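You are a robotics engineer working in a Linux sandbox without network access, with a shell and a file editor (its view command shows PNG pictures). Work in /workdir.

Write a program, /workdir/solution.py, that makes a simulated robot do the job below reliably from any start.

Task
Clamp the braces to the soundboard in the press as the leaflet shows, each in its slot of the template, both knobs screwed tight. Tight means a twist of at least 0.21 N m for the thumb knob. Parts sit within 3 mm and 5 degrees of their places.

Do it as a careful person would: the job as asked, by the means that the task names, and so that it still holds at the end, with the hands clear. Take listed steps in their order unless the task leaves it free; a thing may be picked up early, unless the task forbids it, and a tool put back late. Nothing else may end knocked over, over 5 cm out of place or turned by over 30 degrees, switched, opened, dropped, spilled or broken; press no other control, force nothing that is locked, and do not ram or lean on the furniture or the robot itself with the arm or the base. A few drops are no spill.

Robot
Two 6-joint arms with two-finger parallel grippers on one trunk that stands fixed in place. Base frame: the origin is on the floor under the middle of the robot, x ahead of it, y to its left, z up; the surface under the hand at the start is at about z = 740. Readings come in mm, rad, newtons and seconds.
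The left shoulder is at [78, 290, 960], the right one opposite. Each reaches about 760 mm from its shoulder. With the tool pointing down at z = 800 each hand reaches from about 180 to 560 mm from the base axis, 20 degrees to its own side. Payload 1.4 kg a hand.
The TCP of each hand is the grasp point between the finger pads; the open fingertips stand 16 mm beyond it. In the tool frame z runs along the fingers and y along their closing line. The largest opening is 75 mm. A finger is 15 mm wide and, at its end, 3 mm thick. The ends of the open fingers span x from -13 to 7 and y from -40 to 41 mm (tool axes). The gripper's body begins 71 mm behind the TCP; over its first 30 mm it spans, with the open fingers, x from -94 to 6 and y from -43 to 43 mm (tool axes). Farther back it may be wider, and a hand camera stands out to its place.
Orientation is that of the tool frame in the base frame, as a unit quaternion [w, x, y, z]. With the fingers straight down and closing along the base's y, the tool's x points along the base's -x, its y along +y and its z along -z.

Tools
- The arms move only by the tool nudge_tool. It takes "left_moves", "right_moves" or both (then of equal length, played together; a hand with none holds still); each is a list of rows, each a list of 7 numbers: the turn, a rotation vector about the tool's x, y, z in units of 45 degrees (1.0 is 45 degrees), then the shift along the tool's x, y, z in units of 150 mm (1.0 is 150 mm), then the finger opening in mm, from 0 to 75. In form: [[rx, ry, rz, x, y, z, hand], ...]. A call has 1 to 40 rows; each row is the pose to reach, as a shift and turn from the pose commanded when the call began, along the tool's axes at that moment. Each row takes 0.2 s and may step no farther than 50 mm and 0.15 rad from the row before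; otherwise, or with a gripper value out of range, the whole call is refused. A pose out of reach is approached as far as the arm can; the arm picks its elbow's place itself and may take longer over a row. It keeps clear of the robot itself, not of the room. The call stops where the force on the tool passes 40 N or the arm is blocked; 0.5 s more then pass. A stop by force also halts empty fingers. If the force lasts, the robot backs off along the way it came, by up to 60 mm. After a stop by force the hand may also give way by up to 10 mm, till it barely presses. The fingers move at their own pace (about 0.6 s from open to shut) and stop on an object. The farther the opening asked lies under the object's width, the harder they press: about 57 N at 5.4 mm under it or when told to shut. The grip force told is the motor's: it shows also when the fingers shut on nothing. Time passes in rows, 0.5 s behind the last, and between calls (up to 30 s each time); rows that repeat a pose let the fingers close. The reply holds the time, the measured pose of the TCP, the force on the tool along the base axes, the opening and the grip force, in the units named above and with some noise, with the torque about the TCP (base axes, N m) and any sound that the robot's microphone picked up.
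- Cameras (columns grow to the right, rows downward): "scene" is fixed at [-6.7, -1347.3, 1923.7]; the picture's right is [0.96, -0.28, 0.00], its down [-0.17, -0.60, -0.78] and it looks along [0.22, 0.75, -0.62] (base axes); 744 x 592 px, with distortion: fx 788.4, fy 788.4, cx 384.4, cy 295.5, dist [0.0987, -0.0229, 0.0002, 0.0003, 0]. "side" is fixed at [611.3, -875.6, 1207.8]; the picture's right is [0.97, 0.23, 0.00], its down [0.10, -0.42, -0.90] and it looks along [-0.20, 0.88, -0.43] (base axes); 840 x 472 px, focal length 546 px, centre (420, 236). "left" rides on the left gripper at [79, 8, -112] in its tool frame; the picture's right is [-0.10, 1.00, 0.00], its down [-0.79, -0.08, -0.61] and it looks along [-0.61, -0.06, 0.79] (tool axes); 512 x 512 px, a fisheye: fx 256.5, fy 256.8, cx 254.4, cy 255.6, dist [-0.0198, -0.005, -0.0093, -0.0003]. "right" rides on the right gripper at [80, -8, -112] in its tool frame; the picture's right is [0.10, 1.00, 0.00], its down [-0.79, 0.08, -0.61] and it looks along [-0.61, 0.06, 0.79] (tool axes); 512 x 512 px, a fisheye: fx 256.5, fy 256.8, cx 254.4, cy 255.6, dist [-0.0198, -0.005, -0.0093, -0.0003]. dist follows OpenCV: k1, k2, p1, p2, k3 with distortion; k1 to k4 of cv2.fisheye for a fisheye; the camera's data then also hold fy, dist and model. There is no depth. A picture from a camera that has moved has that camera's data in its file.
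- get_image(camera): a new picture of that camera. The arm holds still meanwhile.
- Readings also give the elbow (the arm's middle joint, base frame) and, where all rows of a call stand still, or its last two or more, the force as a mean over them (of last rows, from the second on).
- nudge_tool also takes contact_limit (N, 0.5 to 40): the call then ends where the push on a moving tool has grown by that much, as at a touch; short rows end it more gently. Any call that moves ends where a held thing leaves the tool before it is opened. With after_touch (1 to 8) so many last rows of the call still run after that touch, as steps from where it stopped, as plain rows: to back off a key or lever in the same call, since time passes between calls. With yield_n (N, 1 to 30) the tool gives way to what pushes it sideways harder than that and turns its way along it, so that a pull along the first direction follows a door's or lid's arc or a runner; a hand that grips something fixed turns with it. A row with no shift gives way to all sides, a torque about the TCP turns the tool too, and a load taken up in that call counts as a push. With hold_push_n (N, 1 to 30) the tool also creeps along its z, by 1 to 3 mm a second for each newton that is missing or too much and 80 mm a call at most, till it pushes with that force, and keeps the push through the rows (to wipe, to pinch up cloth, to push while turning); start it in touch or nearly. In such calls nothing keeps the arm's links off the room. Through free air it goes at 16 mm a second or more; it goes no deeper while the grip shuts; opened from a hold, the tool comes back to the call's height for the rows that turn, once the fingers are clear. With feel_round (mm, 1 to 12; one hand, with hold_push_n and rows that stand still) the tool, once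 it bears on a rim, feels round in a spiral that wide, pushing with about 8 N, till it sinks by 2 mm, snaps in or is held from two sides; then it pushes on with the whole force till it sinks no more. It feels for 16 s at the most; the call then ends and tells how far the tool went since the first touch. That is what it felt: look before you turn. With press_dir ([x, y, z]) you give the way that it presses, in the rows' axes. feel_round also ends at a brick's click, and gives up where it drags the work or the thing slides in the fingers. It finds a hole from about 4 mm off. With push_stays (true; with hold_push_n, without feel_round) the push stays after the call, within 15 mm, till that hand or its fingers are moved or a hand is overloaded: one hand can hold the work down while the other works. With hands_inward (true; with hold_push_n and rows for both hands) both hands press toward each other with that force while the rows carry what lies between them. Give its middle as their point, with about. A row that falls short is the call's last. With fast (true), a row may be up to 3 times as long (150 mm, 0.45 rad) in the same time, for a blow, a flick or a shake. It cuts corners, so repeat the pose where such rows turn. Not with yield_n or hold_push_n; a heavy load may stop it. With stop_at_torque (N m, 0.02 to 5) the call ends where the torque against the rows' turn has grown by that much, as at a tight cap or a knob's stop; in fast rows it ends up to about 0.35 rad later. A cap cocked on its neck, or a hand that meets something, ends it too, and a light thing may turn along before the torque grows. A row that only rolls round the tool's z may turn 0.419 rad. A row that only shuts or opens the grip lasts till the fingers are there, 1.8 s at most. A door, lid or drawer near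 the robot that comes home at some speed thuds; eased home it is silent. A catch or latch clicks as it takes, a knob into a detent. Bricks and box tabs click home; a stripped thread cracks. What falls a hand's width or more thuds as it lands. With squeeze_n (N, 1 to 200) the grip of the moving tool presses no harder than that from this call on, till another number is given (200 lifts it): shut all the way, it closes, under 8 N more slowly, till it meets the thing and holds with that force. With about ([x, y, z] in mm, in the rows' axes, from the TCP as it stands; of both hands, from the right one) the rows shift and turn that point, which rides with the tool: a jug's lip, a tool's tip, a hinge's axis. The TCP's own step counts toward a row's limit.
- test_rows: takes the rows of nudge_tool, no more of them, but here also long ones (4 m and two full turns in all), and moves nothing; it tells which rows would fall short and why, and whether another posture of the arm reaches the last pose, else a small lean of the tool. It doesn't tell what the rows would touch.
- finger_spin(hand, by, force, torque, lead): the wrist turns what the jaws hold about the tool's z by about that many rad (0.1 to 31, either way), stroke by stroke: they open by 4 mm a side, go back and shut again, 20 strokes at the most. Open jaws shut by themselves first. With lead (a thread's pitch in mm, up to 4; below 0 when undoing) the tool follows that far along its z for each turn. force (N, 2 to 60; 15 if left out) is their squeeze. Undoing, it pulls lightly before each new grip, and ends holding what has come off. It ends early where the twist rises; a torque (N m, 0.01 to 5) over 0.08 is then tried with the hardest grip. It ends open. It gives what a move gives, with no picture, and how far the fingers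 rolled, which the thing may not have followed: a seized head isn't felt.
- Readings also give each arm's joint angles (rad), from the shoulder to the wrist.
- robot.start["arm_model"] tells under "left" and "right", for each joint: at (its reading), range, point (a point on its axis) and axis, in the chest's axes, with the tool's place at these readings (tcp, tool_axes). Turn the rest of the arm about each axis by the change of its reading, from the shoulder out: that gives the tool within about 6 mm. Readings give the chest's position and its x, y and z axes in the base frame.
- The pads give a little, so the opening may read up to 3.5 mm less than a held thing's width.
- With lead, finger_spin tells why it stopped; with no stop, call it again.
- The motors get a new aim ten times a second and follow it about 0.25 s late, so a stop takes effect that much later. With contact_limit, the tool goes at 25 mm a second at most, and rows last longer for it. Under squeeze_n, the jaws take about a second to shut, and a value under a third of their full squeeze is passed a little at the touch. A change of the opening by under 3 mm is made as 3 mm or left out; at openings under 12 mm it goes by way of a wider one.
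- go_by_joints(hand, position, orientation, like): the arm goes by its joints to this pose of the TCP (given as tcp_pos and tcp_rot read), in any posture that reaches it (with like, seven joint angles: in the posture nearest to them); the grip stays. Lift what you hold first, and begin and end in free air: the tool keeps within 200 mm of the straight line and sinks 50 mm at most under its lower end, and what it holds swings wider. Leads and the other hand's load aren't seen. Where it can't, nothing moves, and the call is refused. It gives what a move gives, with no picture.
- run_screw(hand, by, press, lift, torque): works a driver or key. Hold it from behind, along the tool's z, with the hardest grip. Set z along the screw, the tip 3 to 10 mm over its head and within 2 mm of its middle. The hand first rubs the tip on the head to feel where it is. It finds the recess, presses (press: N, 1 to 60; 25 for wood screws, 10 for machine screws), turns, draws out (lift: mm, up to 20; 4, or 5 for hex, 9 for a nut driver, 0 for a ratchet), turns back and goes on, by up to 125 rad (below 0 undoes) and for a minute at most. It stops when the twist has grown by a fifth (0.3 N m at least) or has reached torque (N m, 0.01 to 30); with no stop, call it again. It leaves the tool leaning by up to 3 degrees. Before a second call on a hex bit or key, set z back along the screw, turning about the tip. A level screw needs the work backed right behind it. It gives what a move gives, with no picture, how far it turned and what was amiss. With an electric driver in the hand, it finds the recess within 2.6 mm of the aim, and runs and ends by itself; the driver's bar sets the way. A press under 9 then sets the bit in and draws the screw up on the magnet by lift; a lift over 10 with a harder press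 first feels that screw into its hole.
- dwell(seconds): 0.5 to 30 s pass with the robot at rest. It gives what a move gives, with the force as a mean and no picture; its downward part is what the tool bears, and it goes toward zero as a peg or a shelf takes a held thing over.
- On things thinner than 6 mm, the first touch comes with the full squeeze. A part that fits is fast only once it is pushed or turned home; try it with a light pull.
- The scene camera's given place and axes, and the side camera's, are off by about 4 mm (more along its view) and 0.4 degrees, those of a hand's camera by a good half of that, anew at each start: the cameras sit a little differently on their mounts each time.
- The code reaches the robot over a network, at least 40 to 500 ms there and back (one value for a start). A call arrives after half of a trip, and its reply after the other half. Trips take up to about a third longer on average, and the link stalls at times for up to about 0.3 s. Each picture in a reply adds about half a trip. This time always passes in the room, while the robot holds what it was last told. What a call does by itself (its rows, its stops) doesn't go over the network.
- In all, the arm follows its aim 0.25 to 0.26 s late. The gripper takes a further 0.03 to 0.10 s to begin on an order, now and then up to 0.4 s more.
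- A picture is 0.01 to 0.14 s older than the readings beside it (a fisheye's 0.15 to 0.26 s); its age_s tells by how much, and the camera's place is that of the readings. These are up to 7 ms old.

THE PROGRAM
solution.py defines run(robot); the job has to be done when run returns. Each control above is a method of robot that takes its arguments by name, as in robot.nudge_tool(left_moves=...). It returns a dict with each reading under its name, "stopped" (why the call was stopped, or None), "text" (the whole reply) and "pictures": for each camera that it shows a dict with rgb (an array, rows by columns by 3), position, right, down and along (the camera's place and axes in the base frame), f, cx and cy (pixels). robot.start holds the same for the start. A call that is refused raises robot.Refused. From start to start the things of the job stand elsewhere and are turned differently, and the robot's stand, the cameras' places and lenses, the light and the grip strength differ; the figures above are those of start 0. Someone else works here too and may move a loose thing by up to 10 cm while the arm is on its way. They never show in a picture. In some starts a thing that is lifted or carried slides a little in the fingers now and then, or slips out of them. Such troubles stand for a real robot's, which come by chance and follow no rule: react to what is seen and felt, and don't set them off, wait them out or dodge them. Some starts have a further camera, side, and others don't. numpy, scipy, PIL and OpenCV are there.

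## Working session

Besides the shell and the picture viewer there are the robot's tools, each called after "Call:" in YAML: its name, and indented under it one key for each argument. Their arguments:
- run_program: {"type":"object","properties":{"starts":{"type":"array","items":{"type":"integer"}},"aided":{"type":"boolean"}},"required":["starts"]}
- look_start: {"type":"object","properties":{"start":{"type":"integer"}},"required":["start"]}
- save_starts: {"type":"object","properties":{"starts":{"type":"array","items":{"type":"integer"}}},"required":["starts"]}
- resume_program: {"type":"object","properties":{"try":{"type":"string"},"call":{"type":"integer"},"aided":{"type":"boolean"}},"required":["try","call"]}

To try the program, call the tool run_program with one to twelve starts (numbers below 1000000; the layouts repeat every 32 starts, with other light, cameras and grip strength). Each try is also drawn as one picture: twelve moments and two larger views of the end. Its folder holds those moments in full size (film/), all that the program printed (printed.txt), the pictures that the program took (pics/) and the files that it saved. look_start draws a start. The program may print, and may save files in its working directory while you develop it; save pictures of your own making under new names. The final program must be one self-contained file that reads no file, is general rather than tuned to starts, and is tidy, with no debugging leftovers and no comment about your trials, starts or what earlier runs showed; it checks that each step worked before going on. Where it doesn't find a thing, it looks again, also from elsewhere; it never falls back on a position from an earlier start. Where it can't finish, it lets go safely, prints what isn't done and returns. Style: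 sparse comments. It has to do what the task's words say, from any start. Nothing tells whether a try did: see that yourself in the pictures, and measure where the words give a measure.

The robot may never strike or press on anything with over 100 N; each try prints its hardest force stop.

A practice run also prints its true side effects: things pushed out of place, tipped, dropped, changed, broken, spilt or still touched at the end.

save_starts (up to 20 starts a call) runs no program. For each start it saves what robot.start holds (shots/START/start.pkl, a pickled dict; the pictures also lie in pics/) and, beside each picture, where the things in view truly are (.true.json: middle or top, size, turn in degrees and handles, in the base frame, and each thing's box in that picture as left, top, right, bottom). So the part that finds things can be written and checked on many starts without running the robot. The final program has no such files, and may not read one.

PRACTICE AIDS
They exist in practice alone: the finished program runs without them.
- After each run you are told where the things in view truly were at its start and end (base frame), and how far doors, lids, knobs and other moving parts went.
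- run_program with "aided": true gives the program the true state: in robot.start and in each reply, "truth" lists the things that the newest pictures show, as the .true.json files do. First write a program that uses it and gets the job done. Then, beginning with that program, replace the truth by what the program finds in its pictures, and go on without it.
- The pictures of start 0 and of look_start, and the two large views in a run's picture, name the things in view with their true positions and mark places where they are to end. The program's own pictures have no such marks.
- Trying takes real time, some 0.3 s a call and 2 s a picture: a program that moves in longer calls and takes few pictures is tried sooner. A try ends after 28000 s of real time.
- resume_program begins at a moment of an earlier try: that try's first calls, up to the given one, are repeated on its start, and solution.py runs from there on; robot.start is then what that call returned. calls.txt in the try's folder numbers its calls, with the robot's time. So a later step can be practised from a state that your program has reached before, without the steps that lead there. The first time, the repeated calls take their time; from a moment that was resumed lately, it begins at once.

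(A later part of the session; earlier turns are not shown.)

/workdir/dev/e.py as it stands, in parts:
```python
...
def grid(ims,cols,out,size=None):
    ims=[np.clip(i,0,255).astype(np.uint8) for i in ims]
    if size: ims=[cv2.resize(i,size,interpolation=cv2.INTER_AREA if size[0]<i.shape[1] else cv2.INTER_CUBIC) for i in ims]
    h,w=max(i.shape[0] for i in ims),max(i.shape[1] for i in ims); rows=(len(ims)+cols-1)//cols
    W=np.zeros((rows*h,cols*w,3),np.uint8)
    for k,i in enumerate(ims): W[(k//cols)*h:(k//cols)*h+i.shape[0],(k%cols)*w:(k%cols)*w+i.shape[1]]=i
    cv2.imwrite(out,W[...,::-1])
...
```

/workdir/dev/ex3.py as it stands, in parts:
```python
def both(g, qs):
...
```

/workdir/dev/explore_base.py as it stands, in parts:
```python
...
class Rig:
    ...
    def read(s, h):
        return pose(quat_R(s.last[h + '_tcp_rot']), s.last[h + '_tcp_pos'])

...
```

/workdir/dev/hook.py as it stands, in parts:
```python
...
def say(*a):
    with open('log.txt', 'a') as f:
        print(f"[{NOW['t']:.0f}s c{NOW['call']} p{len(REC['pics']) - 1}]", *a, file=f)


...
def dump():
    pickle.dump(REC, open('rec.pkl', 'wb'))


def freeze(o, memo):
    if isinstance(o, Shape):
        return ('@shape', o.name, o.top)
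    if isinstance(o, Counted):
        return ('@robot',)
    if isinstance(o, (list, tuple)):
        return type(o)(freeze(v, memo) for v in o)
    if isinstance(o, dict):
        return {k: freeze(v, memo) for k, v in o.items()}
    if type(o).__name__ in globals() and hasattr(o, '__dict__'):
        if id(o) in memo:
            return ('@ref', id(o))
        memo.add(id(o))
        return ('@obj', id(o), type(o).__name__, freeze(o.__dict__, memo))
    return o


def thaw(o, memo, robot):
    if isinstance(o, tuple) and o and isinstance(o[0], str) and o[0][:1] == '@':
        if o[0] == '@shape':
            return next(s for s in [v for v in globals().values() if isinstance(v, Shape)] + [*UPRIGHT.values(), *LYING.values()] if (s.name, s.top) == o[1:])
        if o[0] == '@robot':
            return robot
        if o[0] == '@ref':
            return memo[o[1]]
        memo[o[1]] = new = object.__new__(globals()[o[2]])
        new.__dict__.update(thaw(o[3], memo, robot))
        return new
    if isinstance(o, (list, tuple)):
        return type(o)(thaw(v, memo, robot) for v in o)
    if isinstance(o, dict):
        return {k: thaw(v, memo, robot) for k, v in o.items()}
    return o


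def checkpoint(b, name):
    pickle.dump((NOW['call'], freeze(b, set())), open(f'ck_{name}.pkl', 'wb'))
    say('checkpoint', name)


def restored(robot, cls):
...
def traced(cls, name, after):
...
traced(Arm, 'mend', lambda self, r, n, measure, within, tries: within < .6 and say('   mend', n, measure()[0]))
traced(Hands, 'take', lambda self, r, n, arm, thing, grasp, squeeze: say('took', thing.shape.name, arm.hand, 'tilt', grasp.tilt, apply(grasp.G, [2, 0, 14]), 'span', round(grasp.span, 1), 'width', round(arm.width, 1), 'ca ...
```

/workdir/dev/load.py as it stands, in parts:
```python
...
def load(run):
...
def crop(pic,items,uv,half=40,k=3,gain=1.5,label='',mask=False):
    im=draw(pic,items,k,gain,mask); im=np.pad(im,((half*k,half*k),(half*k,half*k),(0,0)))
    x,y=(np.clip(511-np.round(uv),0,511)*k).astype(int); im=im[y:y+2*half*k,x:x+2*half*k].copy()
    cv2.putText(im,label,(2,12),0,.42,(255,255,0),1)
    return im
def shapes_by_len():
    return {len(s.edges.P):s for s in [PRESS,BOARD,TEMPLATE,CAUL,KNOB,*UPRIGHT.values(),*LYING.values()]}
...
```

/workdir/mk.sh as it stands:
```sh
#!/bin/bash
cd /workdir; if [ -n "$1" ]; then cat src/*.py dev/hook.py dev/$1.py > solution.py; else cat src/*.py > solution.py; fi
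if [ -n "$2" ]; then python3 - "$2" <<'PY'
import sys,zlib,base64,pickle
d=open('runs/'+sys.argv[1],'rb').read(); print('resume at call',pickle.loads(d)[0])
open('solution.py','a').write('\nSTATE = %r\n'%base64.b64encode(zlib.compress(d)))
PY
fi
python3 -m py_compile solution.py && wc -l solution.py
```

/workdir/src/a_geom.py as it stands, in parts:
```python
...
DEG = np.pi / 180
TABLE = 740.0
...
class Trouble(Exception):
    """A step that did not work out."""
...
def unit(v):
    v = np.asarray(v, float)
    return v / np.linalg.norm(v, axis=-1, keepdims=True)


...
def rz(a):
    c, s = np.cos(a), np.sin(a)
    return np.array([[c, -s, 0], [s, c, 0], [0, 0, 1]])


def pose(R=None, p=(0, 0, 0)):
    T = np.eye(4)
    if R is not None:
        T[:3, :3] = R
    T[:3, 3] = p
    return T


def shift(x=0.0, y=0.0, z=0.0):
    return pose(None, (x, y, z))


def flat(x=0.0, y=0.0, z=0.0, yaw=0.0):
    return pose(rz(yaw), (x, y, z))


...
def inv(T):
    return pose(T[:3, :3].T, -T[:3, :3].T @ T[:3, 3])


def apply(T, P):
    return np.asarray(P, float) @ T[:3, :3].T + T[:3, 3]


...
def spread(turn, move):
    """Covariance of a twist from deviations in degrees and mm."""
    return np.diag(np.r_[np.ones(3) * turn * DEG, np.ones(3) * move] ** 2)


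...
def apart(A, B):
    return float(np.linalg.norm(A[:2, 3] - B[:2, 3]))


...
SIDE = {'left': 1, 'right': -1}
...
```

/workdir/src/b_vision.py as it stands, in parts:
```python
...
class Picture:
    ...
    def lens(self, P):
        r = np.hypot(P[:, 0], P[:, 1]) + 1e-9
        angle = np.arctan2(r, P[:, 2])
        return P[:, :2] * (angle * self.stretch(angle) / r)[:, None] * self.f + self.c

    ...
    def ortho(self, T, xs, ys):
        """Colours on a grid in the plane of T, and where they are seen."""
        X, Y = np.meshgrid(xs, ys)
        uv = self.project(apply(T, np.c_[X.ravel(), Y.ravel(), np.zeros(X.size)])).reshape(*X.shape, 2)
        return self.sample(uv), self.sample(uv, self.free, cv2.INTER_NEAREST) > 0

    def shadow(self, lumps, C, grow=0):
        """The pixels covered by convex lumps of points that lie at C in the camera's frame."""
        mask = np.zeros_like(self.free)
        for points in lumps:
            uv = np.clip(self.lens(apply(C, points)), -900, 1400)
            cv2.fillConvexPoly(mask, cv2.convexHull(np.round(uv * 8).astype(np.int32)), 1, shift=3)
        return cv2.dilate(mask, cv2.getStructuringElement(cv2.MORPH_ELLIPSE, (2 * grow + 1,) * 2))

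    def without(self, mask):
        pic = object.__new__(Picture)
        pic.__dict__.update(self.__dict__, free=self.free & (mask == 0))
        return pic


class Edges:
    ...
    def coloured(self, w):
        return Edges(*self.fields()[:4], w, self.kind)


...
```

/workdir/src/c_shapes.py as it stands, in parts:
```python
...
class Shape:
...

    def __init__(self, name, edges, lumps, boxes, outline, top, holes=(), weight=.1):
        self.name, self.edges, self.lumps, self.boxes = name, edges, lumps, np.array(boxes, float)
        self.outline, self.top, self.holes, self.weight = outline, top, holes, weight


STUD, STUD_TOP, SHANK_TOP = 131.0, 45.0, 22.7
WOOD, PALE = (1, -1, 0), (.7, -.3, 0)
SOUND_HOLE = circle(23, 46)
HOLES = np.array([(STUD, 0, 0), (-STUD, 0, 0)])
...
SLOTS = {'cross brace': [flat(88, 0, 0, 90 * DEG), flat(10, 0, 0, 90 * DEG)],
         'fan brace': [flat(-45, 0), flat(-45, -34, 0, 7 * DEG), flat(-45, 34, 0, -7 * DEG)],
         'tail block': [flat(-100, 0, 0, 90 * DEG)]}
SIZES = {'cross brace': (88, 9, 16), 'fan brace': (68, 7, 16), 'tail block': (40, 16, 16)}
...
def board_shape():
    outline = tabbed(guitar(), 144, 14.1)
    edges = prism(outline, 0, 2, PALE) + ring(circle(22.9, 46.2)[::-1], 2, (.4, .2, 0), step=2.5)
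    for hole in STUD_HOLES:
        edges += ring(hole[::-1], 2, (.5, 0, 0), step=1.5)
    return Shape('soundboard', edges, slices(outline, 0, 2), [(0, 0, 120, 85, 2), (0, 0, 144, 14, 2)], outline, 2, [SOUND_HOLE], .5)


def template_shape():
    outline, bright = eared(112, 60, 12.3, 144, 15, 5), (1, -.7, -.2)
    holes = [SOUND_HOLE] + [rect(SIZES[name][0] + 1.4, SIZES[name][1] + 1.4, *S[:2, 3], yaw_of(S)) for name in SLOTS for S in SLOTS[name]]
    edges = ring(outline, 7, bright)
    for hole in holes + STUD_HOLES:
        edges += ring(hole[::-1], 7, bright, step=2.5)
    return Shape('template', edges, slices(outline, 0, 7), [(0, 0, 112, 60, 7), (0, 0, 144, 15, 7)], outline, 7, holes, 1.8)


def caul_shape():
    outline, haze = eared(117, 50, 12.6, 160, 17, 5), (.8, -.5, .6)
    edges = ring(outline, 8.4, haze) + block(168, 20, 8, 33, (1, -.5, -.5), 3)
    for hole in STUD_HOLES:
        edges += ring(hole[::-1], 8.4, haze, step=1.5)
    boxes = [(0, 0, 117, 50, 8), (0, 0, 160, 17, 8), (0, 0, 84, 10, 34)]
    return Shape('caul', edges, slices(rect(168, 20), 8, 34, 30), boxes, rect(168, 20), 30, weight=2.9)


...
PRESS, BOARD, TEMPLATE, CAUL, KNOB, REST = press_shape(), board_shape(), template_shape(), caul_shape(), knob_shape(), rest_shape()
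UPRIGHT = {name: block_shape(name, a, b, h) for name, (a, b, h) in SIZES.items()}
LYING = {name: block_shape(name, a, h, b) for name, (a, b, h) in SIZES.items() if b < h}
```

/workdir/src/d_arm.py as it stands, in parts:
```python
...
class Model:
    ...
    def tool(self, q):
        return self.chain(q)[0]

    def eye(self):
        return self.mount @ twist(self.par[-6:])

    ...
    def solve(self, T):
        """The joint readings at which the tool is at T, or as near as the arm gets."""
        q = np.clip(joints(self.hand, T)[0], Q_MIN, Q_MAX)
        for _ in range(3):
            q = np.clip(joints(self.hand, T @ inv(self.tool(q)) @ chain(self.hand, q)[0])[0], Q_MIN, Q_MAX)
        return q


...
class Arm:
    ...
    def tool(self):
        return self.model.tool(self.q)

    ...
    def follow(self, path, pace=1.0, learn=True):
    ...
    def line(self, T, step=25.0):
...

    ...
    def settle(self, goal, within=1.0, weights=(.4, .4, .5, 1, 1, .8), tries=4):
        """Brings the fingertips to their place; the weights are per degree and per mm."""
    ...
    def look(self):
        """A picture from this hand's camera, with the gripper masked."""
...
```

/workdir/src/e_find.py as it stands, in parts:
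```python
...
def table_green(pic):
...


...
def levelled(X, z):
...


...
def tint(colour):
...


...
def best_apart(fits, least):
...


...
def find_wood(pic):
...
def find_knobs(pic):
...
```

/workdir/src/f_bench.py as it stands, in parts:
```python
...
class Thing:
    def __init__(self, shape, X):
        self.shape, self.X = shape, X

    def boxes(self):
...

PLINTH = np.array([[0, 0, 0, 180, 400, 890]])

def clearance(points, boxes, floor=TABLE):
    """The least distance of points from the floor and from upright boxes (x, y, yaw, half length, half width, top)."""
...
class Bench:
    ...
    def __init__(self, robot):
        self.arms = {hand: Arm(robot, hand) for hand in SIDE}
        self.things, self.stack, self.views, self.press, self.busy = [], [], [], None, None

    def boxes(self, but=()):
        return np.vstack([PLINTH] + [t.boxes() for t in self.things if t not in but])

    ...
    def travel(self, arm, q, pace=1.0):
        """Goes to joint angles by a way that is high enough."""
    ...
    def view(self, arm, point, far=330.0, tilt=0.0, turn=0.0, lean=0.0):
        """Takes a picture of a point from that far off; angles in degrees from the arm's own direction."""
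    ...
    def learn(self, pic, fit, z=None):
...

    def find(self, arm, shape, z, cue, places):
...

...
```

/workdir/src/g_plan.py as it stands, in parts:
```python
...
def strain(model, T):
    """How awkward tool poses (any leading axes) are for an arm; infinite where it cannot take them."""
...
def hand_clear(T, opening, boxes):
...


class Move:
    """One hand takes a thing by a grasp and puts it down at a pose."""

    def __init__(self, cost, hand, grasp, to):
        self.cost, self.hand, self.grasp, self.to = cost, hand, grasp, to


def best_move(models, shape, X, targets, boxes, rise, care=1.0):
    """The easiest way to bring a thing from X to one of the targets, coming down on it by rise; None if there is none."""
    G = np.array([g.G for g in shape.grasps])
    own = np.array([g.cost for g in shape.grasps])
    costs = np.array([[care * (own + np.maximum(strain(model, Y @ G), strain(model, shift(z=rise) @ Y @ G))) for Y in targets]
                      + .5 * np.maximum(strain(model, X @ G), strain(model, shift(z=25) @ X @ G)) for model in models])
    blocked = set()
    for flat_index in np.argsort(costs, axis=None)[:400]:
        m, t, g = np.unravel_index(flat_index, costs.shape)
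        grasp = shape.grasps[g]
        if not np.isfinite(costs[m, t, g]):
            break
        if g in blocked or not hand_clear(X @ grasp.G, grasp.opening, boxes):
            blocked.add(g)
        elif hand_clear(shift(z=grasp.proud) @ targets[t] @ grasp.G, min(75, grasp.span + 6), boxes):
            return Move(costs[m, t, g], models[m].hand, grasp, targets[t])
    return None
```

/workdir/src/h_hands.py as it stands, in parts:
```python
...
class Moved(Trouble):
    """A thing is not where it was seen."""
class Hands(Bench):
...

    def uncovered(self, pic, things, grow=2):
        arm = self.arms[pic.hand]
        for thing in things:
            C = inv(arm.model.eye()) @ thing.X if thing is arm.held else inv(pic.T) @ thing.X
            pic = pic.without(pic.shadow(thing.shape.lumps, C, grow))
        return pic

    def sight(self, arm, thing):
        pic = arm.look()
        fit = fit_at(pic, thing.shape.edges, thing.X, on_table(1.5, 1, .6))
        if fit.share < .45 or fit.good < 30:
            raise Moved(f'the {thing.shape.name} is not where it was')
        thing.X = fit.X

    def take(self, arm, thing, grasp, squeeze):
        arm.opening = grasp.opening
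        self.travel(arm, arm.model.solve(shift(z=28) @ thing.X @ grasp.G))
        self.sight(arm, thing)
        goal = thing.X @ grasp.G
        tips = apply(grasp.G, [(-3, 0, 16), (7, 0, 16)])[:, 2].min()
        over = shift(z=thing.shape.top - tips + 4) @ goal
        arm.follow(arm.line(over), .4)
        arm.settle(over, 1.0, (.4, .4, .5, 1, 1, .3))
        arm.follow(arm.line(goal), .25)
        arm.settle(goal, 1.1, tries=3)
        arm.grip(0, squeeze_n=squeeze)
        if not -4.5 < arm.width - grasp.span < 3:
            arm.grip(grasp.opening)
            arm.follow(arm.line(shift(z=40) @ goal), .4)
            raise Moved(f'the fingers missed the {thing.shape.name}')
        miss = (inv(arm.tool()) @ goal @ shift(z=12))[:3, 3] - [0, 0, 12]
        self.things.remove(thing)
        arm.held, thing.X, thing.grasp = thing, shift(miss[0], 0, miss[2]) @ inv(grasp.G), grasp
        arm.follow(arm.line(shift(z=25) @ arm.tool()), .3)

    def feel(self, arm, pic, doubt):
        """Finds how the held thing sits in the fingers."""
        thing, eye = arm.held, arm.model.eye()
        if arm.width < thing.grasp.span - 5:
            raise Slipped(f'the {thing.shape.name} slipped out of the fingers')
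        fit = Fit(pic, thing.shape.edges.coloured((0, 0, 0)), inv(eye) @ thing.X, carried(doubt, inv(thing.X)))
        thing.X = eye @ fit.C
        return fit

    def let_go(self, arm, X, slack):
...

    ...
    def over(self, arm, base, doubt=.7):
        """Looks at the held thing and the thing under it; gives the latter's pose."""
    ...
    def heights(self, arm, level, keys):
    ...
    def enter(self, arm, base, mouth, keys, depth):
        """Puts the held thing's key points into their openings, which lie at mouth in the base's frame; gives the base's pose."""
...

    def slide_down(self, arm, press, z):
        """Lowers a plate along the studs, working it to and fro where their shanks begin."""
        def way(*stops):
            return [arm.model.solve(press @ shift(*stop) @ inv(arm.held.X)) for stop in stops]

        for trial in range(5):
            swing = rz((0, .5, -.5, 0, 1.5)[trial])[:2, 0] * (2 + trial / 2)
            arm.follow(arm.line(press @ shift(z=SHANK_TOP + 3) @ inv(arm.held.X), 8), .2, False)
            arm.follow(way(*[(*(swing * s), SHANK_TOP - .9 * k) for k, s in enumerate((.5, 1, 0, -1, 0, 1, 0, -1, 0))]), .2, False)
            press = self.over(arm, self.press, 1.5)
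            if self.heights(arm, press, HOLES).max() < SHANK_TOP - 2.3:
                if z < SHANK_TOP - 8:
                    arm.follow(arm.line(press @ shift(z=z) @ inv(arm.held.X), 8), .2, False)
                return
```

```bash
cd /workdir && python3 - <<'E'
s=open('src/g_plan.py').read()
a=s.index('class Move:')
s=s[:a]+'''class Move:
    """One hand takes a thing by a grasp and puts it down at a pose."""

    def __init__(self, cost, hand, grasp, to):
        self.cost, self.hand, self.grasp, self.to = cost, hand, grasp, to


def efforts(models, grasps, poses, rise):
    """The strain of coming down by rise, by arm, pose of the thing and grasp."""
    T = np.array(poses)[:, None] @ np.array([g.G for g in grasps])
    return np.array([np.maximum(strain(model, T), strain(model, shift(z=rise) @ T)) for model in models])


def best_move(models, grasps, X, targets, boxes, rise=25.0, care=.5):
    """The easiest way to bring a thing from X to one of the targets; None if there is none."""
    costs = care * (efforts(models, grasps, targets, rise) + [g.cost for g in grasps]) + .5 * efforts(models, grasps, [X], 25)
    clear = {}
    for index in np.argsort(costs, axis=None)[:600]:
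        m, t, g = np.unravel_index(index, costs.shape)
        grasp = grasps[g]
        if not np.isfinite(costs[m, t, g]):
            break
        if g not in clear:
            clear[g] = hand_clear(X @ grasp.G, grasp.opening, boxes)
        if clear[g] and hand_clear(shift(z=grasp.proud) @ targets[t] @ grasp.G, min(grasp.opening, grasp.span + 7), boxes):
            return Move(costs[m, t, g], models[m].hand, grasp, targets[t])
    return None


def best_detour(models, grasps, X, spots, targets, boxes, rise):
    """The first of two moves that lead to a target by way of one of the spots, with the cost of both."""
    own, stay = np.array([g.cost for g in grasps]), efforts(models, grasps, spots, 25)
    first = .5 * (own + stay + efforts(models, grasps, [X], 25)).min((0, 2))
    second = (own + .5 * stay + efforts(models, grasps, targets, rise).min(1, keepdims=True)).min((0, 2))
    moves = []
    for s in np.argsort(first + np.minimum(second, 50))[:10]:
        there = best_move(models, grasps, X, [spots[s]], boxes)
        on = there and best_move(models, grasps, spots[s], targets, boxes, rise, 1.0)
        if there:
            there.cost += on.cost if on else 50
            moves.append(there)
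    return min(moves, key=lambda m: m.cost, default=None)
'''
open('src/g_plan.py','w').write(s)

s=open('src/c_shapes.py').read()
s=s.replace("holes=(), weight=.1):","holes=(), weight=.1, squeeze=30):").replace("self.outline, self.top, self.holes, self.weight = outline, top, holes, weight","self.outline, self.top, self.holes, self.weight, self.squeeze = outline, top, holes, weight, squeeze")
s=s.replace("[SOUND_HOLE], .5)","[SOUND_HOLE], .5, 25)").replace("holes, 1.8)","holes, 1.8, 40)").replace("weight=2.9)","weight=2.9, squeeze=55)")
open('src/c_shapes.py','w').write(s)

s=open('src/h_hands.py').read()
s=s.replace("def take(self, arm, thing, grasp, squeeze):","def take(self, arm, thing, grasp):").replace("squeeze_n=squeeze)","squeeze_n=thing.shape.squeeze)")
s=s.replace('''        arm.follow(arm.line(shift(z=25) @ arm.tool()), .3)

''','''        arm.follow(arm.line(shift(z=25) @ arm.tool()), .3)
        self.feel(arm, arm.look(), spread(2, 1.5))

    def put(self, arm, X):
        goal = X @ inv(arm.held.X)
        self.travel(arm, arm.model.solve(shift(z=14) @ goal))
        arm.settle(shift(z=7) @ goal, 1.2)
        arm.follow(arm.line(shift(z=-1) @ goal), .2, False)
        self.let_go(arm, X, 10)

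''')
a=s.index('    def slide_down')
s=s[:a]+'''    def slide_down(self, arm, press, z):
        """Lowers a plate along the studs, working it to and fro where their shanks begin."""
        def way(*stops):
            return [arm.model.solve(press @ shift(*stop) @ inv(arm.held.X)) for stop in stops]

        arm.follow(arm.line(press @ shift(z=SHANK_TOP - 4.5) @ inv(arm.held.X), 8), .2, False)
        for turn in (0, 0, .5, -.5, 0, 1, -1, 0, 1.5, 0):
            press = self.over(arm, self.press, 1.5)
            holes = apply(inv(press) @ arm.tool() @ arm.held.X, HOLES)
            caught = holes[:, 2] > SHANK_TOP - 2.2
            if not caught.any():
                break
            swing = -6.5 * rz(turn)[:2, :2] @ unit((holes - HOLES)[caught, :2].mean(0) + 1e-3)
            arm.follow(way(*[(*(swing * s), SHANK_TOP - 2 - k / 3) for k, s in enumerate((0, .5, 1, 0, -.5, -1, 0, .5, 1, 0))]), .2, False)
        if z < SHANK_TOP - 8:
            arm.follow(arm.line(press @ shift(z=z) @ inv(arm.held.X), 8), .2, False)
'''
open('src/h_hands.py','w').write(s)
s=open('src/c_shapes.py').read()
s=s.replace("131.0, 45.0, 22.7","131.0, 45.0, 23.7")
open('src/c_shapes.py','w').write(s)

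s=open('src/f_bench.py').read()
s=s.replace('''    def __init__(self, shape, X):
        self.shape, self.X = shape, X
''','''    def __init__(self, shape, X, trust=1.0):
        self.shape, self.X, self.trust = shape, X, trust
''')
s=s.replace('''[], [], [], None, None
''','''[], [], [], None, None
        self.models = [arm.model for arm in self.arms.values()]
        self.mat = np.zeros((len(MAP_Y), len(MAP_X)), bool)
''')
s=s.replace("PLINTH = ","MAP_X, MAP_Y = np.arange(200, 800, 4.0), np.arange(-700, 700, 4.0)\nSMALL = [KNOB, *UPRIGHT.values(), *LYING.values()]\nPLINTH = ")
s+='''
    def uncovered(self, pic, things, grow=2):
        arm = self.arms[pic.hand]
        for thing in things:
            C = inv(arm.model.eye()) @ thing.X if thing is arm.held else inv(pic.T) @ thing.X
            pic = pic.without(pic.shadow(thing.shape.lumps, C, grow))
        return pic

    def loose(self, name=None):
        return [t for t in self.things if t.shape in SMALL and t not in self.stack and name in (None, t.shape.name)]

    def scan(self, arm, point, far=290.0, tilt=0.0, turn=0.0):
        """Looks at a place for free mat and for small parts; gives those that it sees."""
        pic = self.view(arm, np.array([*point[:2], TABLE + 8]), far, tilt, turn)
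        img, seen = pic.ortho(shift(z=TABLE), MAP_X, MAP_Y)
        self.mat |= seen & (tint(cv2.blur(img, (2, 2))) > .65 * tint(table_green(pic)))
        pic = self.uncovered(pic, [t for t in self.things if t not in self.loose()], 3)
        found = []
        for fit in best_apart(find_wood(pic) + find_knobs(pic), 0):
            thing = Thing(fit.shape, fit.X, fit.merit - np.linalg.norm(fit.C[:3, 3]) / 700)
            rivals = [t for t in self.loose() if apart(t.X, thing.X) < 22]
            if all(t.trust < thing.trust for t in rivals):
                self.things = [t for t in self.things if t not in rivals] + [thing]
                found.append(thing)
        return found

    def spots(self, thing):
        """Poses on the free mat where a small part could be put down."""
        room = cv2.distanceTransform(self.mat.astype(np.uint8), cv2.DIST_L2, 5) * 4
        half, boxes, spots = np.ptp(thing.shape.outline[:, 0]) / 2, self.boxes([thing]), []
        for x, y in itertools.product(MAP_X[15:110:8], MAP_Y[25:-25:8]):
            for yaw in np.arange(0, 360 if half > 17 else 60, 20) * DEG:
                P = apply(flat(x, y, TABLE + 5, yaw), np.linspace((-half, 0, 0), (half, 0, 0), 5))
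                if room[((P[:, 1] - MAP_Y[0]) / 4).astype(int), ((P[:, 0] - MAP_X[0]) / 4).astype(int)].min() > 26 and clearance(P, boxes, 0) > 26:
                    spots.append(flat(x, y, TABLE, yaw))
        return spots
'''
open('src/f_bench.py','w').write(s)
s=open('src/h_hands.py').read()
a=s.index('    def uncovered'); b=s.index('    def sight')
open('src/h_hands.py','w').write(s[:a]+s[b:])
s=open('dev/hook.py').read()
s=s.replace("arm, thing, grasp, squeeze:","arm, thing, grasp:")
s+='''
traced(Bench, 'scan', lambda self, r, n, arm, point, *a, **k: say('scan', np.round(point[:2]), [f"{t.shape.name[:4]}{t.shape.top}@{t.X[0, 3]:.0f},{t.X[1, 3]:.0f} {t.trust:.2f}" for t in r]))
'''
open('dev/hook.py','w').write(s)
E
cat > src/i_job.py <<'E'


# The job

HALF_TURN = flat(yaw=np.pi)


class Job(Hands):

    def nearer(self, point):
        return self.arm('left' if point[1] > 0 else 'right')

    def survey(self):
        x, y = self.press.X[:2, 3]
        self.plates = {}
        for hand, shape, cue in (('right', TEMPLATE, orange), ('left', BOARD, wooden)):
            places = [(x + ahead, y + SIDE[hand] * aside) for aside in (280, 420) for ahead in (-70, -200, 50)]
            pic, fit = self.find(self.arm(hand), shape, TABLE + 24, cue, places)
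            self.learn(pic, fit, TABLE + 24)
            self.plates[shape] = Thing(shape, levelled(fit.X, TABLE + 24))
            self.things += [self.plates[shape], Thing(REST, levelled(fit.X, TABLE))]
        pic, fit = self.find(self.nearer((x, y)), CAUL, TABLE, wooden, [(x - 185, y), (x - 185, y + 80), (x - 185, y - 80)])
        self.plates[CAUL] = Thing(CAUL, levelled(fit.X, TABLE))
        self.things.append(self.plates[CAUL])

    def look_for(self, name, count):
        side = 1 if name == KNOB.name else -1
        for y in (250, 500, 50, -250, -500):
            for x in (330, 500, 670)[::1 if y % 100 else -1]:
                if sum(t.trust > .3 for t in self.loose(name)) < count:
                    self.scan(self.nearer((x, y * side)), (x, y * side))
        if not self.loose(name):
            raise Trouble(f'no {name} is to be seen')

    def inspect(self, thing):
        """Takes a close look at a small part; gives it as it is now seen."""
        self.things.remove(thing)
        for turn in (0, 40):
            near = [t for t in self.scan(self.nearer(thing.X[:3, 3]), thing.X[:3, 3], 200, 0, turn) if t.shape.name == thing.shape.name]
            if near:
                return min(near, key=lambda t: apart(t.X, thing.X))
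        raise Moved(f'the {thing.shape.name} is not where it was')

    def fetch(self, thing, targets, rise):
        """Takes a thing by a grasp that suits one of the targets, putting it down on the way where that helps."""
        for stops in range(4):
            args = self.models, thing.shape.grasps, thing.X
            move = direct = best_move(*args, targets, self.boxes([thing]), rise, 1.0)
            if not direct or direct.cost > 3 + 2 * stops:
                spots = [thing.X @ shift(-30)] if thing.shape is BOARD else self.spots(thing) if thing.shape in SMALL else []
                detour = spots and best_detour(*args, spots, targets, self.boxes([thing]), rise)
                if detour and (not direct or detour.cost + 1 + 2 * stops < direct.cost):
                    move = detour
            if not move:
                break
            arm = self.arm(move.hand)
            self.take(arm, thing, move.grasp)
            if move is direct:
                return arm, move.to
            self.put(arm, move.to)
        raise Trouble(f'the {thing.shape.name} cannot be reached')

    def lay_plate(self, shape, z):
        thing, home = self.plates[shape], self.press.X @ shift(z=z)
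        arm, X = self.fetch(thing, [home] + [home @ HALF_TURN] * (shape is CAUL), STUD_TOP + 8 - z)
        turn = inv(home) @ X
        press = self.enter(arm, self.press, shift(z=STUD_TOP) @ turn, HOLES, 7)
        self.slide_down(arm, turn, press, z + thing.grasp.proud)
        self.let_go(arm, X, 9)
        self.stack.append(thing)

    def set_brace(self, name, slot):
        template = self.plates[TEMPLATE]
        targets = [template.X @ slot, template.X @ slot @ HALF_TURN]
        self.look_for(name, len(SLOTS[name]) - sum(t.shape.name == name for t in self.stack))

        def cost(thing):
            move = best_move(self.models, thing.shape.grasps, thing.X, targets, self.boxes([thing]), 20, 1.0)
            return (move.cost if move else 20) + 5 * (thing.trust < .3) + 30 * (thing.shape is not UPRIGHT[name])

        thing = self.inspect(min(self.loose(name), key=cost))
        arm, X = self.fetch(thing, targets, 20)
        ends = np.array([(1, 0, 0), (-1, 0, 0)]) * SIZES[name][0] / 2
        seat = inv(template.X) @ X
        seen = self.enter(arm, template, shift(z=TEMPLATE.top) @ seat, ends, 5.5)
        arm.follow(arm.line(shift(z=-1.5) @ seen @ seat @ inv(thing.X)), .2, False)
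        self.heights(arm, self.over(arm, template, 1.5) @ seat, ends)
        self.let_go(arm, X, 8)
        self.stack.append(thing)
E
python3 - <<'E'
s=open('/workdir/src/h_hands.py').read()
s=s.replace("def slide_down(self, arm, press, z):","def slide_down(self, arm, turn, press, z):")
s=s.replace("        arm.follow(arm.line(press @ shift(z=SHANK_TOP - 4.5)","        press = press @ turn\n        arm.follow(arm.line(press @ shift(z=SHANK_TOP - 4.5)")
s=s.replace("for turn in (0, 0, .5, -.5, 0, 1, -1, 0, 1.5, 0):\n            press = self.over(arm, self.press, 1.5)","for angle in (0, 0, .5, -.5, 0, 1, -1, 0, 1.5, 0):\n            press = self.over(arm, self.press, 1.5) @ turn")
s=s.replace("rz(turn)[:2, :2] @ unit","rz(angle)[:2, :2] @ unit")
s=s.replace("            caught = holes[:, 2] > SHANK_TOP - 2.2","            caught = self.heights(arm, press, HOLES) > SHANK_TOP - 2.2")
open('/workdir/src/h_hands.py','w').write(s)
s=open('/workdir/dev/hook.py').read()
s=s.replace("return {k: freeze(v, memo) for k, v in o.items()}","return {freeze(k, memo): freeze(v, memo) for k, v in o.items()}").replace("return {k: thaw(v, memo, robot) for k, v in o.items()}","return {thaw(k, memo, robot): thaw(v, memo, robot) for k, v in o.items()}")
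open('/workdir/dev/hook.py','w').write(s)
E
cat > dev/x4.py <<'E'


def run(robot):
    b, fresh = restored(robot, Job)
    steps = [('press', b.find_press), ('survey', b.survey), ('board', lambda: b.lay_plate(BOARD, 0)), ('template', lambda: b.lay_plate(TEMPLATE, 2))]
    steps += [(f'{name[:3]}{k}', lambda name=name, slot=slot: b.set_brace(name, slot)) for name in SLOTS for k, slot in enumerate(SLOTS[name])]
    steps += [('caul', lambda: b.lay_plate(CAUL, 18))]
    try:
        for k, (name, step) in enumerate(steps):
            if k >= getattr(b, 'done', 0):
                step()
                b.done = k + 1
                checkpoint(b, name)
        b.arms[b.busy].look()
        b.look_for(KNOB.name, 2)
        for t in b.loose(KNOB.name):
            for far, tilt in ((150, 0), (150, 40)):
                b.view(b.nearer(t.X[:3, 3]), t.X[:3, 3], far, tilt)
        checkpoint(b, 'knobs')
    except Exception:
        say(traceback.format_exc()[-900:])
    finally:
        dump()
E
./mk.sh x4
```

```text
1561 solution.py
```

Call:
run_program:
  starts: [0,22]

```text
start 0: the program ran to its end; ended at 486 s after 315 calls; force stops 0; side effects: press cross1 is still touched; picture: runs/012_start0/film.png
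truly, at the start (base frame, mm): spruce soundboard middle [378.0, 399.0, 765.0], turned 180.0 degrees; orange template middle [404.0, -168.0, 767.0], turned 180.0 degrees; cross brace middle [244.0, -252.0, 748.0], turned 46.0 degrees; cross brace middle [316.0, -332.0, 752.0], turned 2.0 degrees; tail block middle [695.0, -229.0, 748.0], turned -65.0 degrees; fan brace middle [594.0, -402.0, 748.0], turned -176.0 degrees; fan brace middle [488.0, -389.0, 748.0], turned -176.0 degrees; fan brace middle [611.0, -182.0, 748.0], turned 98.0 degrees; clear caul middle [306.0, 104.0, 757.0], turned -91.0 degrees; thumb knob middle [599.0, 425.0, 748.0], turned -78.0 degrees; thumb knob middle [520.0, 573.0, 748.0], turned 87.0 degrees; press base middle [485.0, 90.0, 774.0], turned -90.0 degrees; brace holder middle [410.0, -309.0, 743.0], turned -88.0 degrees; soundboard rest middle [363.0, 399.0, 752.0], turned -90.0 degrees; template rest middle [389.0, -168.0, 752.0], turned -90.0 degrees
truly, at the end (base frame, mm): spruce soundboard middle [485.0, 90.0, 765.0], turned -90.0 degrees; orange template middle [486.0, 91.0, 770.0], turned -90.0 degrees; cross brace middle [488.0, 100.0, 784.0], turned -178.0 degrees; cross brace middle [484.0, 178.0, 778.0], turned -180.0 degrees; tail block middle [695.0, -229.0, 748.0], turned -65.0 degrees; fan brace middle [594.0, -402.0, 748.0], turned -176.0 degrees; fan brace middle [488.0, -389.0, 748.0], turned -176.0 degrees; fan brace middle [611.0, -182.0, 748.0], turned 98.0 degrees; clear caul middle [306.0, 104.0, 757.0], turned -91.0 degrees; thumb knob middle [599.0, 425.0, 748.0], turned -78.0 degrees; thumb knob middle [520.0, 573.0, 748.0], turned 87.0 degrees; press base middle [485.0, 90.0, 774.0], turned -90.0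 degrees; leaflet middle [752.0, 45.0, 873.0], turned -85.0 degrees; template rest middle [389.0, -168.0, 752.0], turned -90.0 degrees; brace holder middle [410.0, -309.0, 743.0], turned -88.0 degrees; soundboard rest middle [363.0, 399.0, 752.0], turned -90.0 degrees

start 22: the program ran to its end; ended at 807 s after 568 calls; force stops 0; side effects: press fan3 is still touched; picture: runs/012_start22/film.png
truly, at the start (base frame, mm): spruce soundboard middle [469.0, 363.0, 765.0], turned -177.0 degrees; orange template middle [469.0, -213.0, 767.0], turned 180.0 degrees; cross brace middle [360.0, -331.0, 752.0], turned 0.0 degrees; cross brace middle [310.0, -481.0, 748.0], turned -128.0 degrees; tail block middle [286.0, -163.0, 748.0], turned -173.0 degrees; fan brace middle [478.0, -298.0, 748.0], turned -170.0 degrees; fan brace middle [483.0, -463.0, 748.0], turned 29.0 degrees; fan brace middle [705.0, -389.0, 748.0], turned 52.0 degrees; clear caul middle [367.0, 46.0, 757.0], turned -88.0 degrees; thumb knob middle [391.0, 519.0, 748.0], turned -140.0 degrees; thumb knob middle [701.0, 283.0, 748.0], turned -120.0 degrees; press base middle [535.0, 40.0, 774.0], turned -90.0 degrees; brace holder middle [454.0, -352.0, 743.0], turned -90.0 degrees; soundboard rest middle [454.0, 362.0, 752.0], turned -87.0 degrees; template rest middle [454.0, -213.0, 752.0], turned -90.0 degrees
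truly, at the end (base frame, mm): spruce soundboard middle [535.0, 39.0, 765.0], turned -90.0 degrees; orange template middle [536.0, 40.0, 770.0], turned -90.0 degrees; cross brace middle [535.0, 51.0, 774.0], turned 0.0 degrees; cross brace middle [535.0, 129.0, 774.0], turned 0.0 degrees; tail block middle [286.0, -163.0, 748.0], turned -173.0 degrees; fan brace middle [535.0, -6.0, 778.0], turned -90.0 degrees; fan brace middle [569.0, -5.0, 774.0], turned 97.0 degrees; fan brace middle [511.0, -2.0, 785.0], turned 83.0 degrees; clear caul middle [367.0, 46.0, 757.0], turned -88.0 degrees; thumb knob middle [391.0, 519.0, 748.0], turned -140.0 degrees; thumb knob middle [701.0, 283.0, 748.0], turned -120.0 degrees; press base middle [535.0, 40.0, 774.0], turned -90.0 degrees; template rest middle [454.0, -213.0, 752.0], turned -90.0 degrees; soundboard rest middle [454.0, 362.0, 752.0], turned -87.0 degrees; leaflet middle [801.0, -25.0, 873.0], turned -87.0 degrees; brace holder middle [454.0, -352.0, 743.0], turned -90.0 degrees
```

```bash
cd /workdir && sed -n '/checkpoint template/,$p' runs/012_start0/log.txt | cut -c1-170 | head -44; echo; sed -n '/checkpoint template/,$p' runs/012_start22/log.txt | grep -v -E "mend|scan"| cut -c1-130 | head -36
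```

```text
[180s c105 p30] checkpoint template
[184s c107 p31] scan [ 330 -250] ['fan 16@612,-182 0.13', 'fan 16@597,-402 0.04', 'cros16@318,-334 0.20', 'fan 16@492,-390 0.03']
[187s c109 p32] scan [ 500 -250] ['fan 16@610,-180 0.38', 'fan 16@595,-401 0.18', 'fan 16@489,-389 0.17']
[190s c111 p33] scan [ 670 -250] ['fan 16@598,-402 0.31']
[193s c113 p34] scan [ 670 -500] ['fan 16@598,-400 0.46']
[195s c115 p35] scan [ 500 -500] []
[198s c117 p36] scan [ 330 -500] ['cros16@317,-334 0.45']
[203s c119 p37] scan [330 -50] []
[205s c121 p38] scan [500 -50] []
[208s c123 p39] scan [670 -50] []
[215s c126 p40] scan [330 250] []
[218s c128 p41] scan [500 250] []
[221s c130 p42] scan [670 250] []
[224s c132 p43] scan [670 500] []
[226s c134 p44] scan [500 500] ['knob17@595,430 -0.03']
[228s c136 p45] scan [330 500] []
[233s c139 p46] scan [ 317. -334.] ['cros16@319,-335 0.70', 'cros16@245,-254 0.47']
[244s c147 p48] took cross brace right tilt 0 [ 0.   0.  10.5] span 9.0 width 8.2 calls 8
[283s c166 p50] took cross brace left tilt 10 [ 0.    0.   11.34] span 9.0 width 8.2 calls 11
[298s c175 p51]    mend 7 [ 0.01 -0.11 -0.31  0.    0.    0.  ]
[301s c178 p52]    mend 2 [-0.08 -0.19 -0.23  0.    0.    0.  ]
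[301s c179 p53]    keys [-1.69  0.96  4.38 -1.69  1.04  4.51] shares [0.94, 0.94]
[303s c181 p54]    keys [ 1.19  0.44 -2.59  1.21  0.48 -4.52] shares [0.95, 0.93]
[306s c183 p55]    keys [0.88 0.48 4.52 0.89 0.56 3.6 ] shares [0.94, 0.92]
[311s c186 p55] checkpoint cro0
[318s c189 p56] scan [ 245. -254.] []
[321s c191 p57] scan [ 245. -254.] ['cros16@246,-251 0.70']
[345s c202 p59] took cross brace left tilt 50 [ 0.    0.   13.62] span 9.0 width 7.9 calls 10
[357s c207 p60]    mend 3 [ 0.14 -0.34 -0.11  0.    0.    0.  ]
[363s c212 p61]    mend 4 [-0.15  0.31  0.35  0.    0.    0.  ]
[374s c220 p62]    mend 7 [-0.06 -0.25 -0.23  0.    0.    0.  ]
[374s c221 p63]    keys [-1.7   0.73  4.58 -1.7   0.42  4.9 ] shares [0.83, 0.87]
[376s c223 p64]    keys [-1.61  0.55 -0.67 -1.6  -0.04  0.25] shares [0.8, 0.86]
[383s c228 p65]    mend 3 [-0.31  0.34 -0.14  0.04  0.    0.  ]
[383s c229 p66]    keys [-0.62  0.23  3.24 -0.61  0.3   2.63] shares [0.72, 0.88]
[386s c231 p67]    keys [ 0.25 -0.3  -0.17  0.25 -0.23 -0.06] shares [0.82, 0.86]
[388s c233 p68]    keys [-1.6   0.52  3.46 -1.59  0.35  4.64] shares [0.84, 0.88]
[390s c235 p69]    keys [-1.97  0.61 -0.79 -1.92  0.3   2.35] shares [0.8, 0.86]
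[396s c239 p70]    mend 2 [-0.1   0.07  0.05  0.    0.37  0.  ]
[396s c240 p71]    keys [-1.88  0.28  2.81 -1.78  1.09  6.96] shares [0.81, 0.83]
[398s c242 p72]    keys [-1.02  0.08 -0.54 -0.9   0.7   3.93] shares [0.76, 0.88]
[400s c244 p73]    keys [-1.3   0.97  2.17 -1.17  1.56  6.79] shares [0.84, 0.83]
[403s c246 p74]    keys [-1.65  1.02 -0.83 -1.57  1.82  2.9 ] shares [0.68, 0.82]
[410s c251 p75]    mend 3 [ 0.1  -0.15 -0.2  -0.05  0.39  0.  ]

[226s c144 p35] checkpoint template
[289s c187 p53] took cross brace right tilt 0 [ 0.   0.  10.5] span 9.0 width 8.1 calls 9
[329s c207 p55] took cross brace left tilt 35 [ 0.    0.   13.01] span 9.0 width 7.9 calls 11
[344s c218 p58]    keys [-1.38  0.49  4.18 -1.37  0.08  4.55] shares [0.93, 0.91]
[346s c220 p59]    keys [-0.26 -0.56 -3.57 -0.26 -0.44 -3.35] shares [0.89, 0.95]
[348s c222 p60]    keys [-1.25 -0.48  0.26 -1.22 -0.55  2.38] shares [0.82, 0.96]
[353s c225 p60] checkpoint cro0
[377s c239 p64] took cross brace right tilt 35 [ 0.    0.   13.01] span 9.0 width 7.9 calls 9
[400s c256 p68]    keys [-1.11 -1.26  5.37 -1.1  -0.72  6.13] shares [0.86, 0.94]
[402s c258 p69]    keys [-0.62 -0.69 -0.94 -0.61 -0.08 -0.06] shares [0.85, 0.97]
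[441s c287 p74]    keys [-1.22 -1.15  5.48 -1.22 -0.92  5.4 ] shares [0.82, 0.9]
[444s c289 p75]    keys [-0.87 -0.86 -0.83 -0.87 -0.53 -1.45] shares [0.86, 0.95]
[491s c323 p80]    keys [-3.21 -2.63  9.7  -3.18 -1.66  7.84] shares [0.83, 0.94]
[494s c325 p81]    keys [-3.   -0.87 -2.06 -2.97 -0.08 -4.27] shares [0.84, 0.91]
[496s c327 p82]    keys [-1.87 -0.79  5.66 -1.86 -0.39  6.58] shares [0.88, 0.95]
[502s c330 p82] checkpoint cro1
[518s c341 p85] took fan brace right tilt 40 [ 0.    0.   13.25] span 7.0 width 5.9 calls 9
[535s c353 p88]    keys [ 0.86 -1.07  4.85  0.88 -2.27  6.23] shares [0.84, 0.93]
[537s c355 p89]    keys [ 0.46  0.82 -3.14  0.48 -0.15 -1.88] shares [0.84, 0.92]
[545s c362 p91]    keys [ 0.66 -1.19  2.26  0.67 -1.04  3.42] shares [0.94, 0.92]
[547s c364 p92]    keys [ 0.4  -0.43 -3.11  0.41  0.07 -1.67] shares [0.88, 0.91]
[560s c374 p94]    keys [ 0.47 -1.14  3.98  0.49 -2.03  4.95] shares [0.94, 0.93]
[562s c376 p95]    keys [ 0.43  4.65 -3.03  0.62 -0.37 -2.09] shares [0.63, 0.88]
[564s c378 p96]    keys [2.45 3.51 6.59 2.46 2.21 6.06] shares [0.56, 0.9]
[570s c381 p96] checkpoint fan0
[588s c392 p99] took fan brace right tilt 35 [ 0.    0.   13.01] span 68.0 width 67.1 calls 9
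[609s c407 p102]    keys [ 0.74 -0.46  2.98  0.74 -0.93  3.85] shares [0.51, 0.94]
[612s c409 p103]    keys [-0.77 -2.24 -2.95 -0.75 -3.13 -1.59] shares [0.7, 0.95]
[647s c437 p108]    keys [-0.01 -2.23  5.62 -0.01 -2.55  5.13] shares [0.53, 0.9]
[649s c439 p109]    keys [-1.25 -3.6  -4.66 -1.22 -4.7  -2.84] shares [0.85, 0.96]
[652s c441 p110]    keys [ 1.4  -1.35  5.91  1.41 -1.67  5.03] shares [0.82, 0.95]
[657s c444 p110] checkpoint fan1
[679s c458 p114] took fan brace right tilt 50 [ 0.    0.   13.62] span 68.0 width 67.1 calls 10
[703s c476 p118]    keys [ 1.31 -0.87  4.27  1.33 -1.53  5.79] shares [0.6, 0.71]
[705s c478 p119]    keys [ 0.37  0.07 -0.14  0.42 -1.03  2.17] shares [0.8, 0.66]
[709s c482 p121]    keys [ 1.45 -0.85  4.09  1.46 -1.52  5.19] shares [0.64, 0.73]
```

```bash
cd /workdir && cat > t2.py <<'E'
exec(open('dev/load.py').read())
import sys
def held_view(run,ids,half=60,k=4):
    R,get=load(run); S=shapes_by_len(); out=[]
    for i in ids:
        pic=get(i); F=pic.meta['fits']
        out.append(crop(pic,[(S[f['E']].edges.coloured((0,0,0)) if n==0 else S[f['E']].edges,f['C']) for n,f in enumerate(F)][:1],pic.lens(F[0]['C'][None,:3,3])[0],half,k,1.4,f'{run[4:]} {i}'))
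    return out
grid(held_view('012_start0',(53,55,66),70)+held_view('012_start22',(80,82,109),70),3,'v1.png')
E
python3 t2.py
```

```text
(no output)
```

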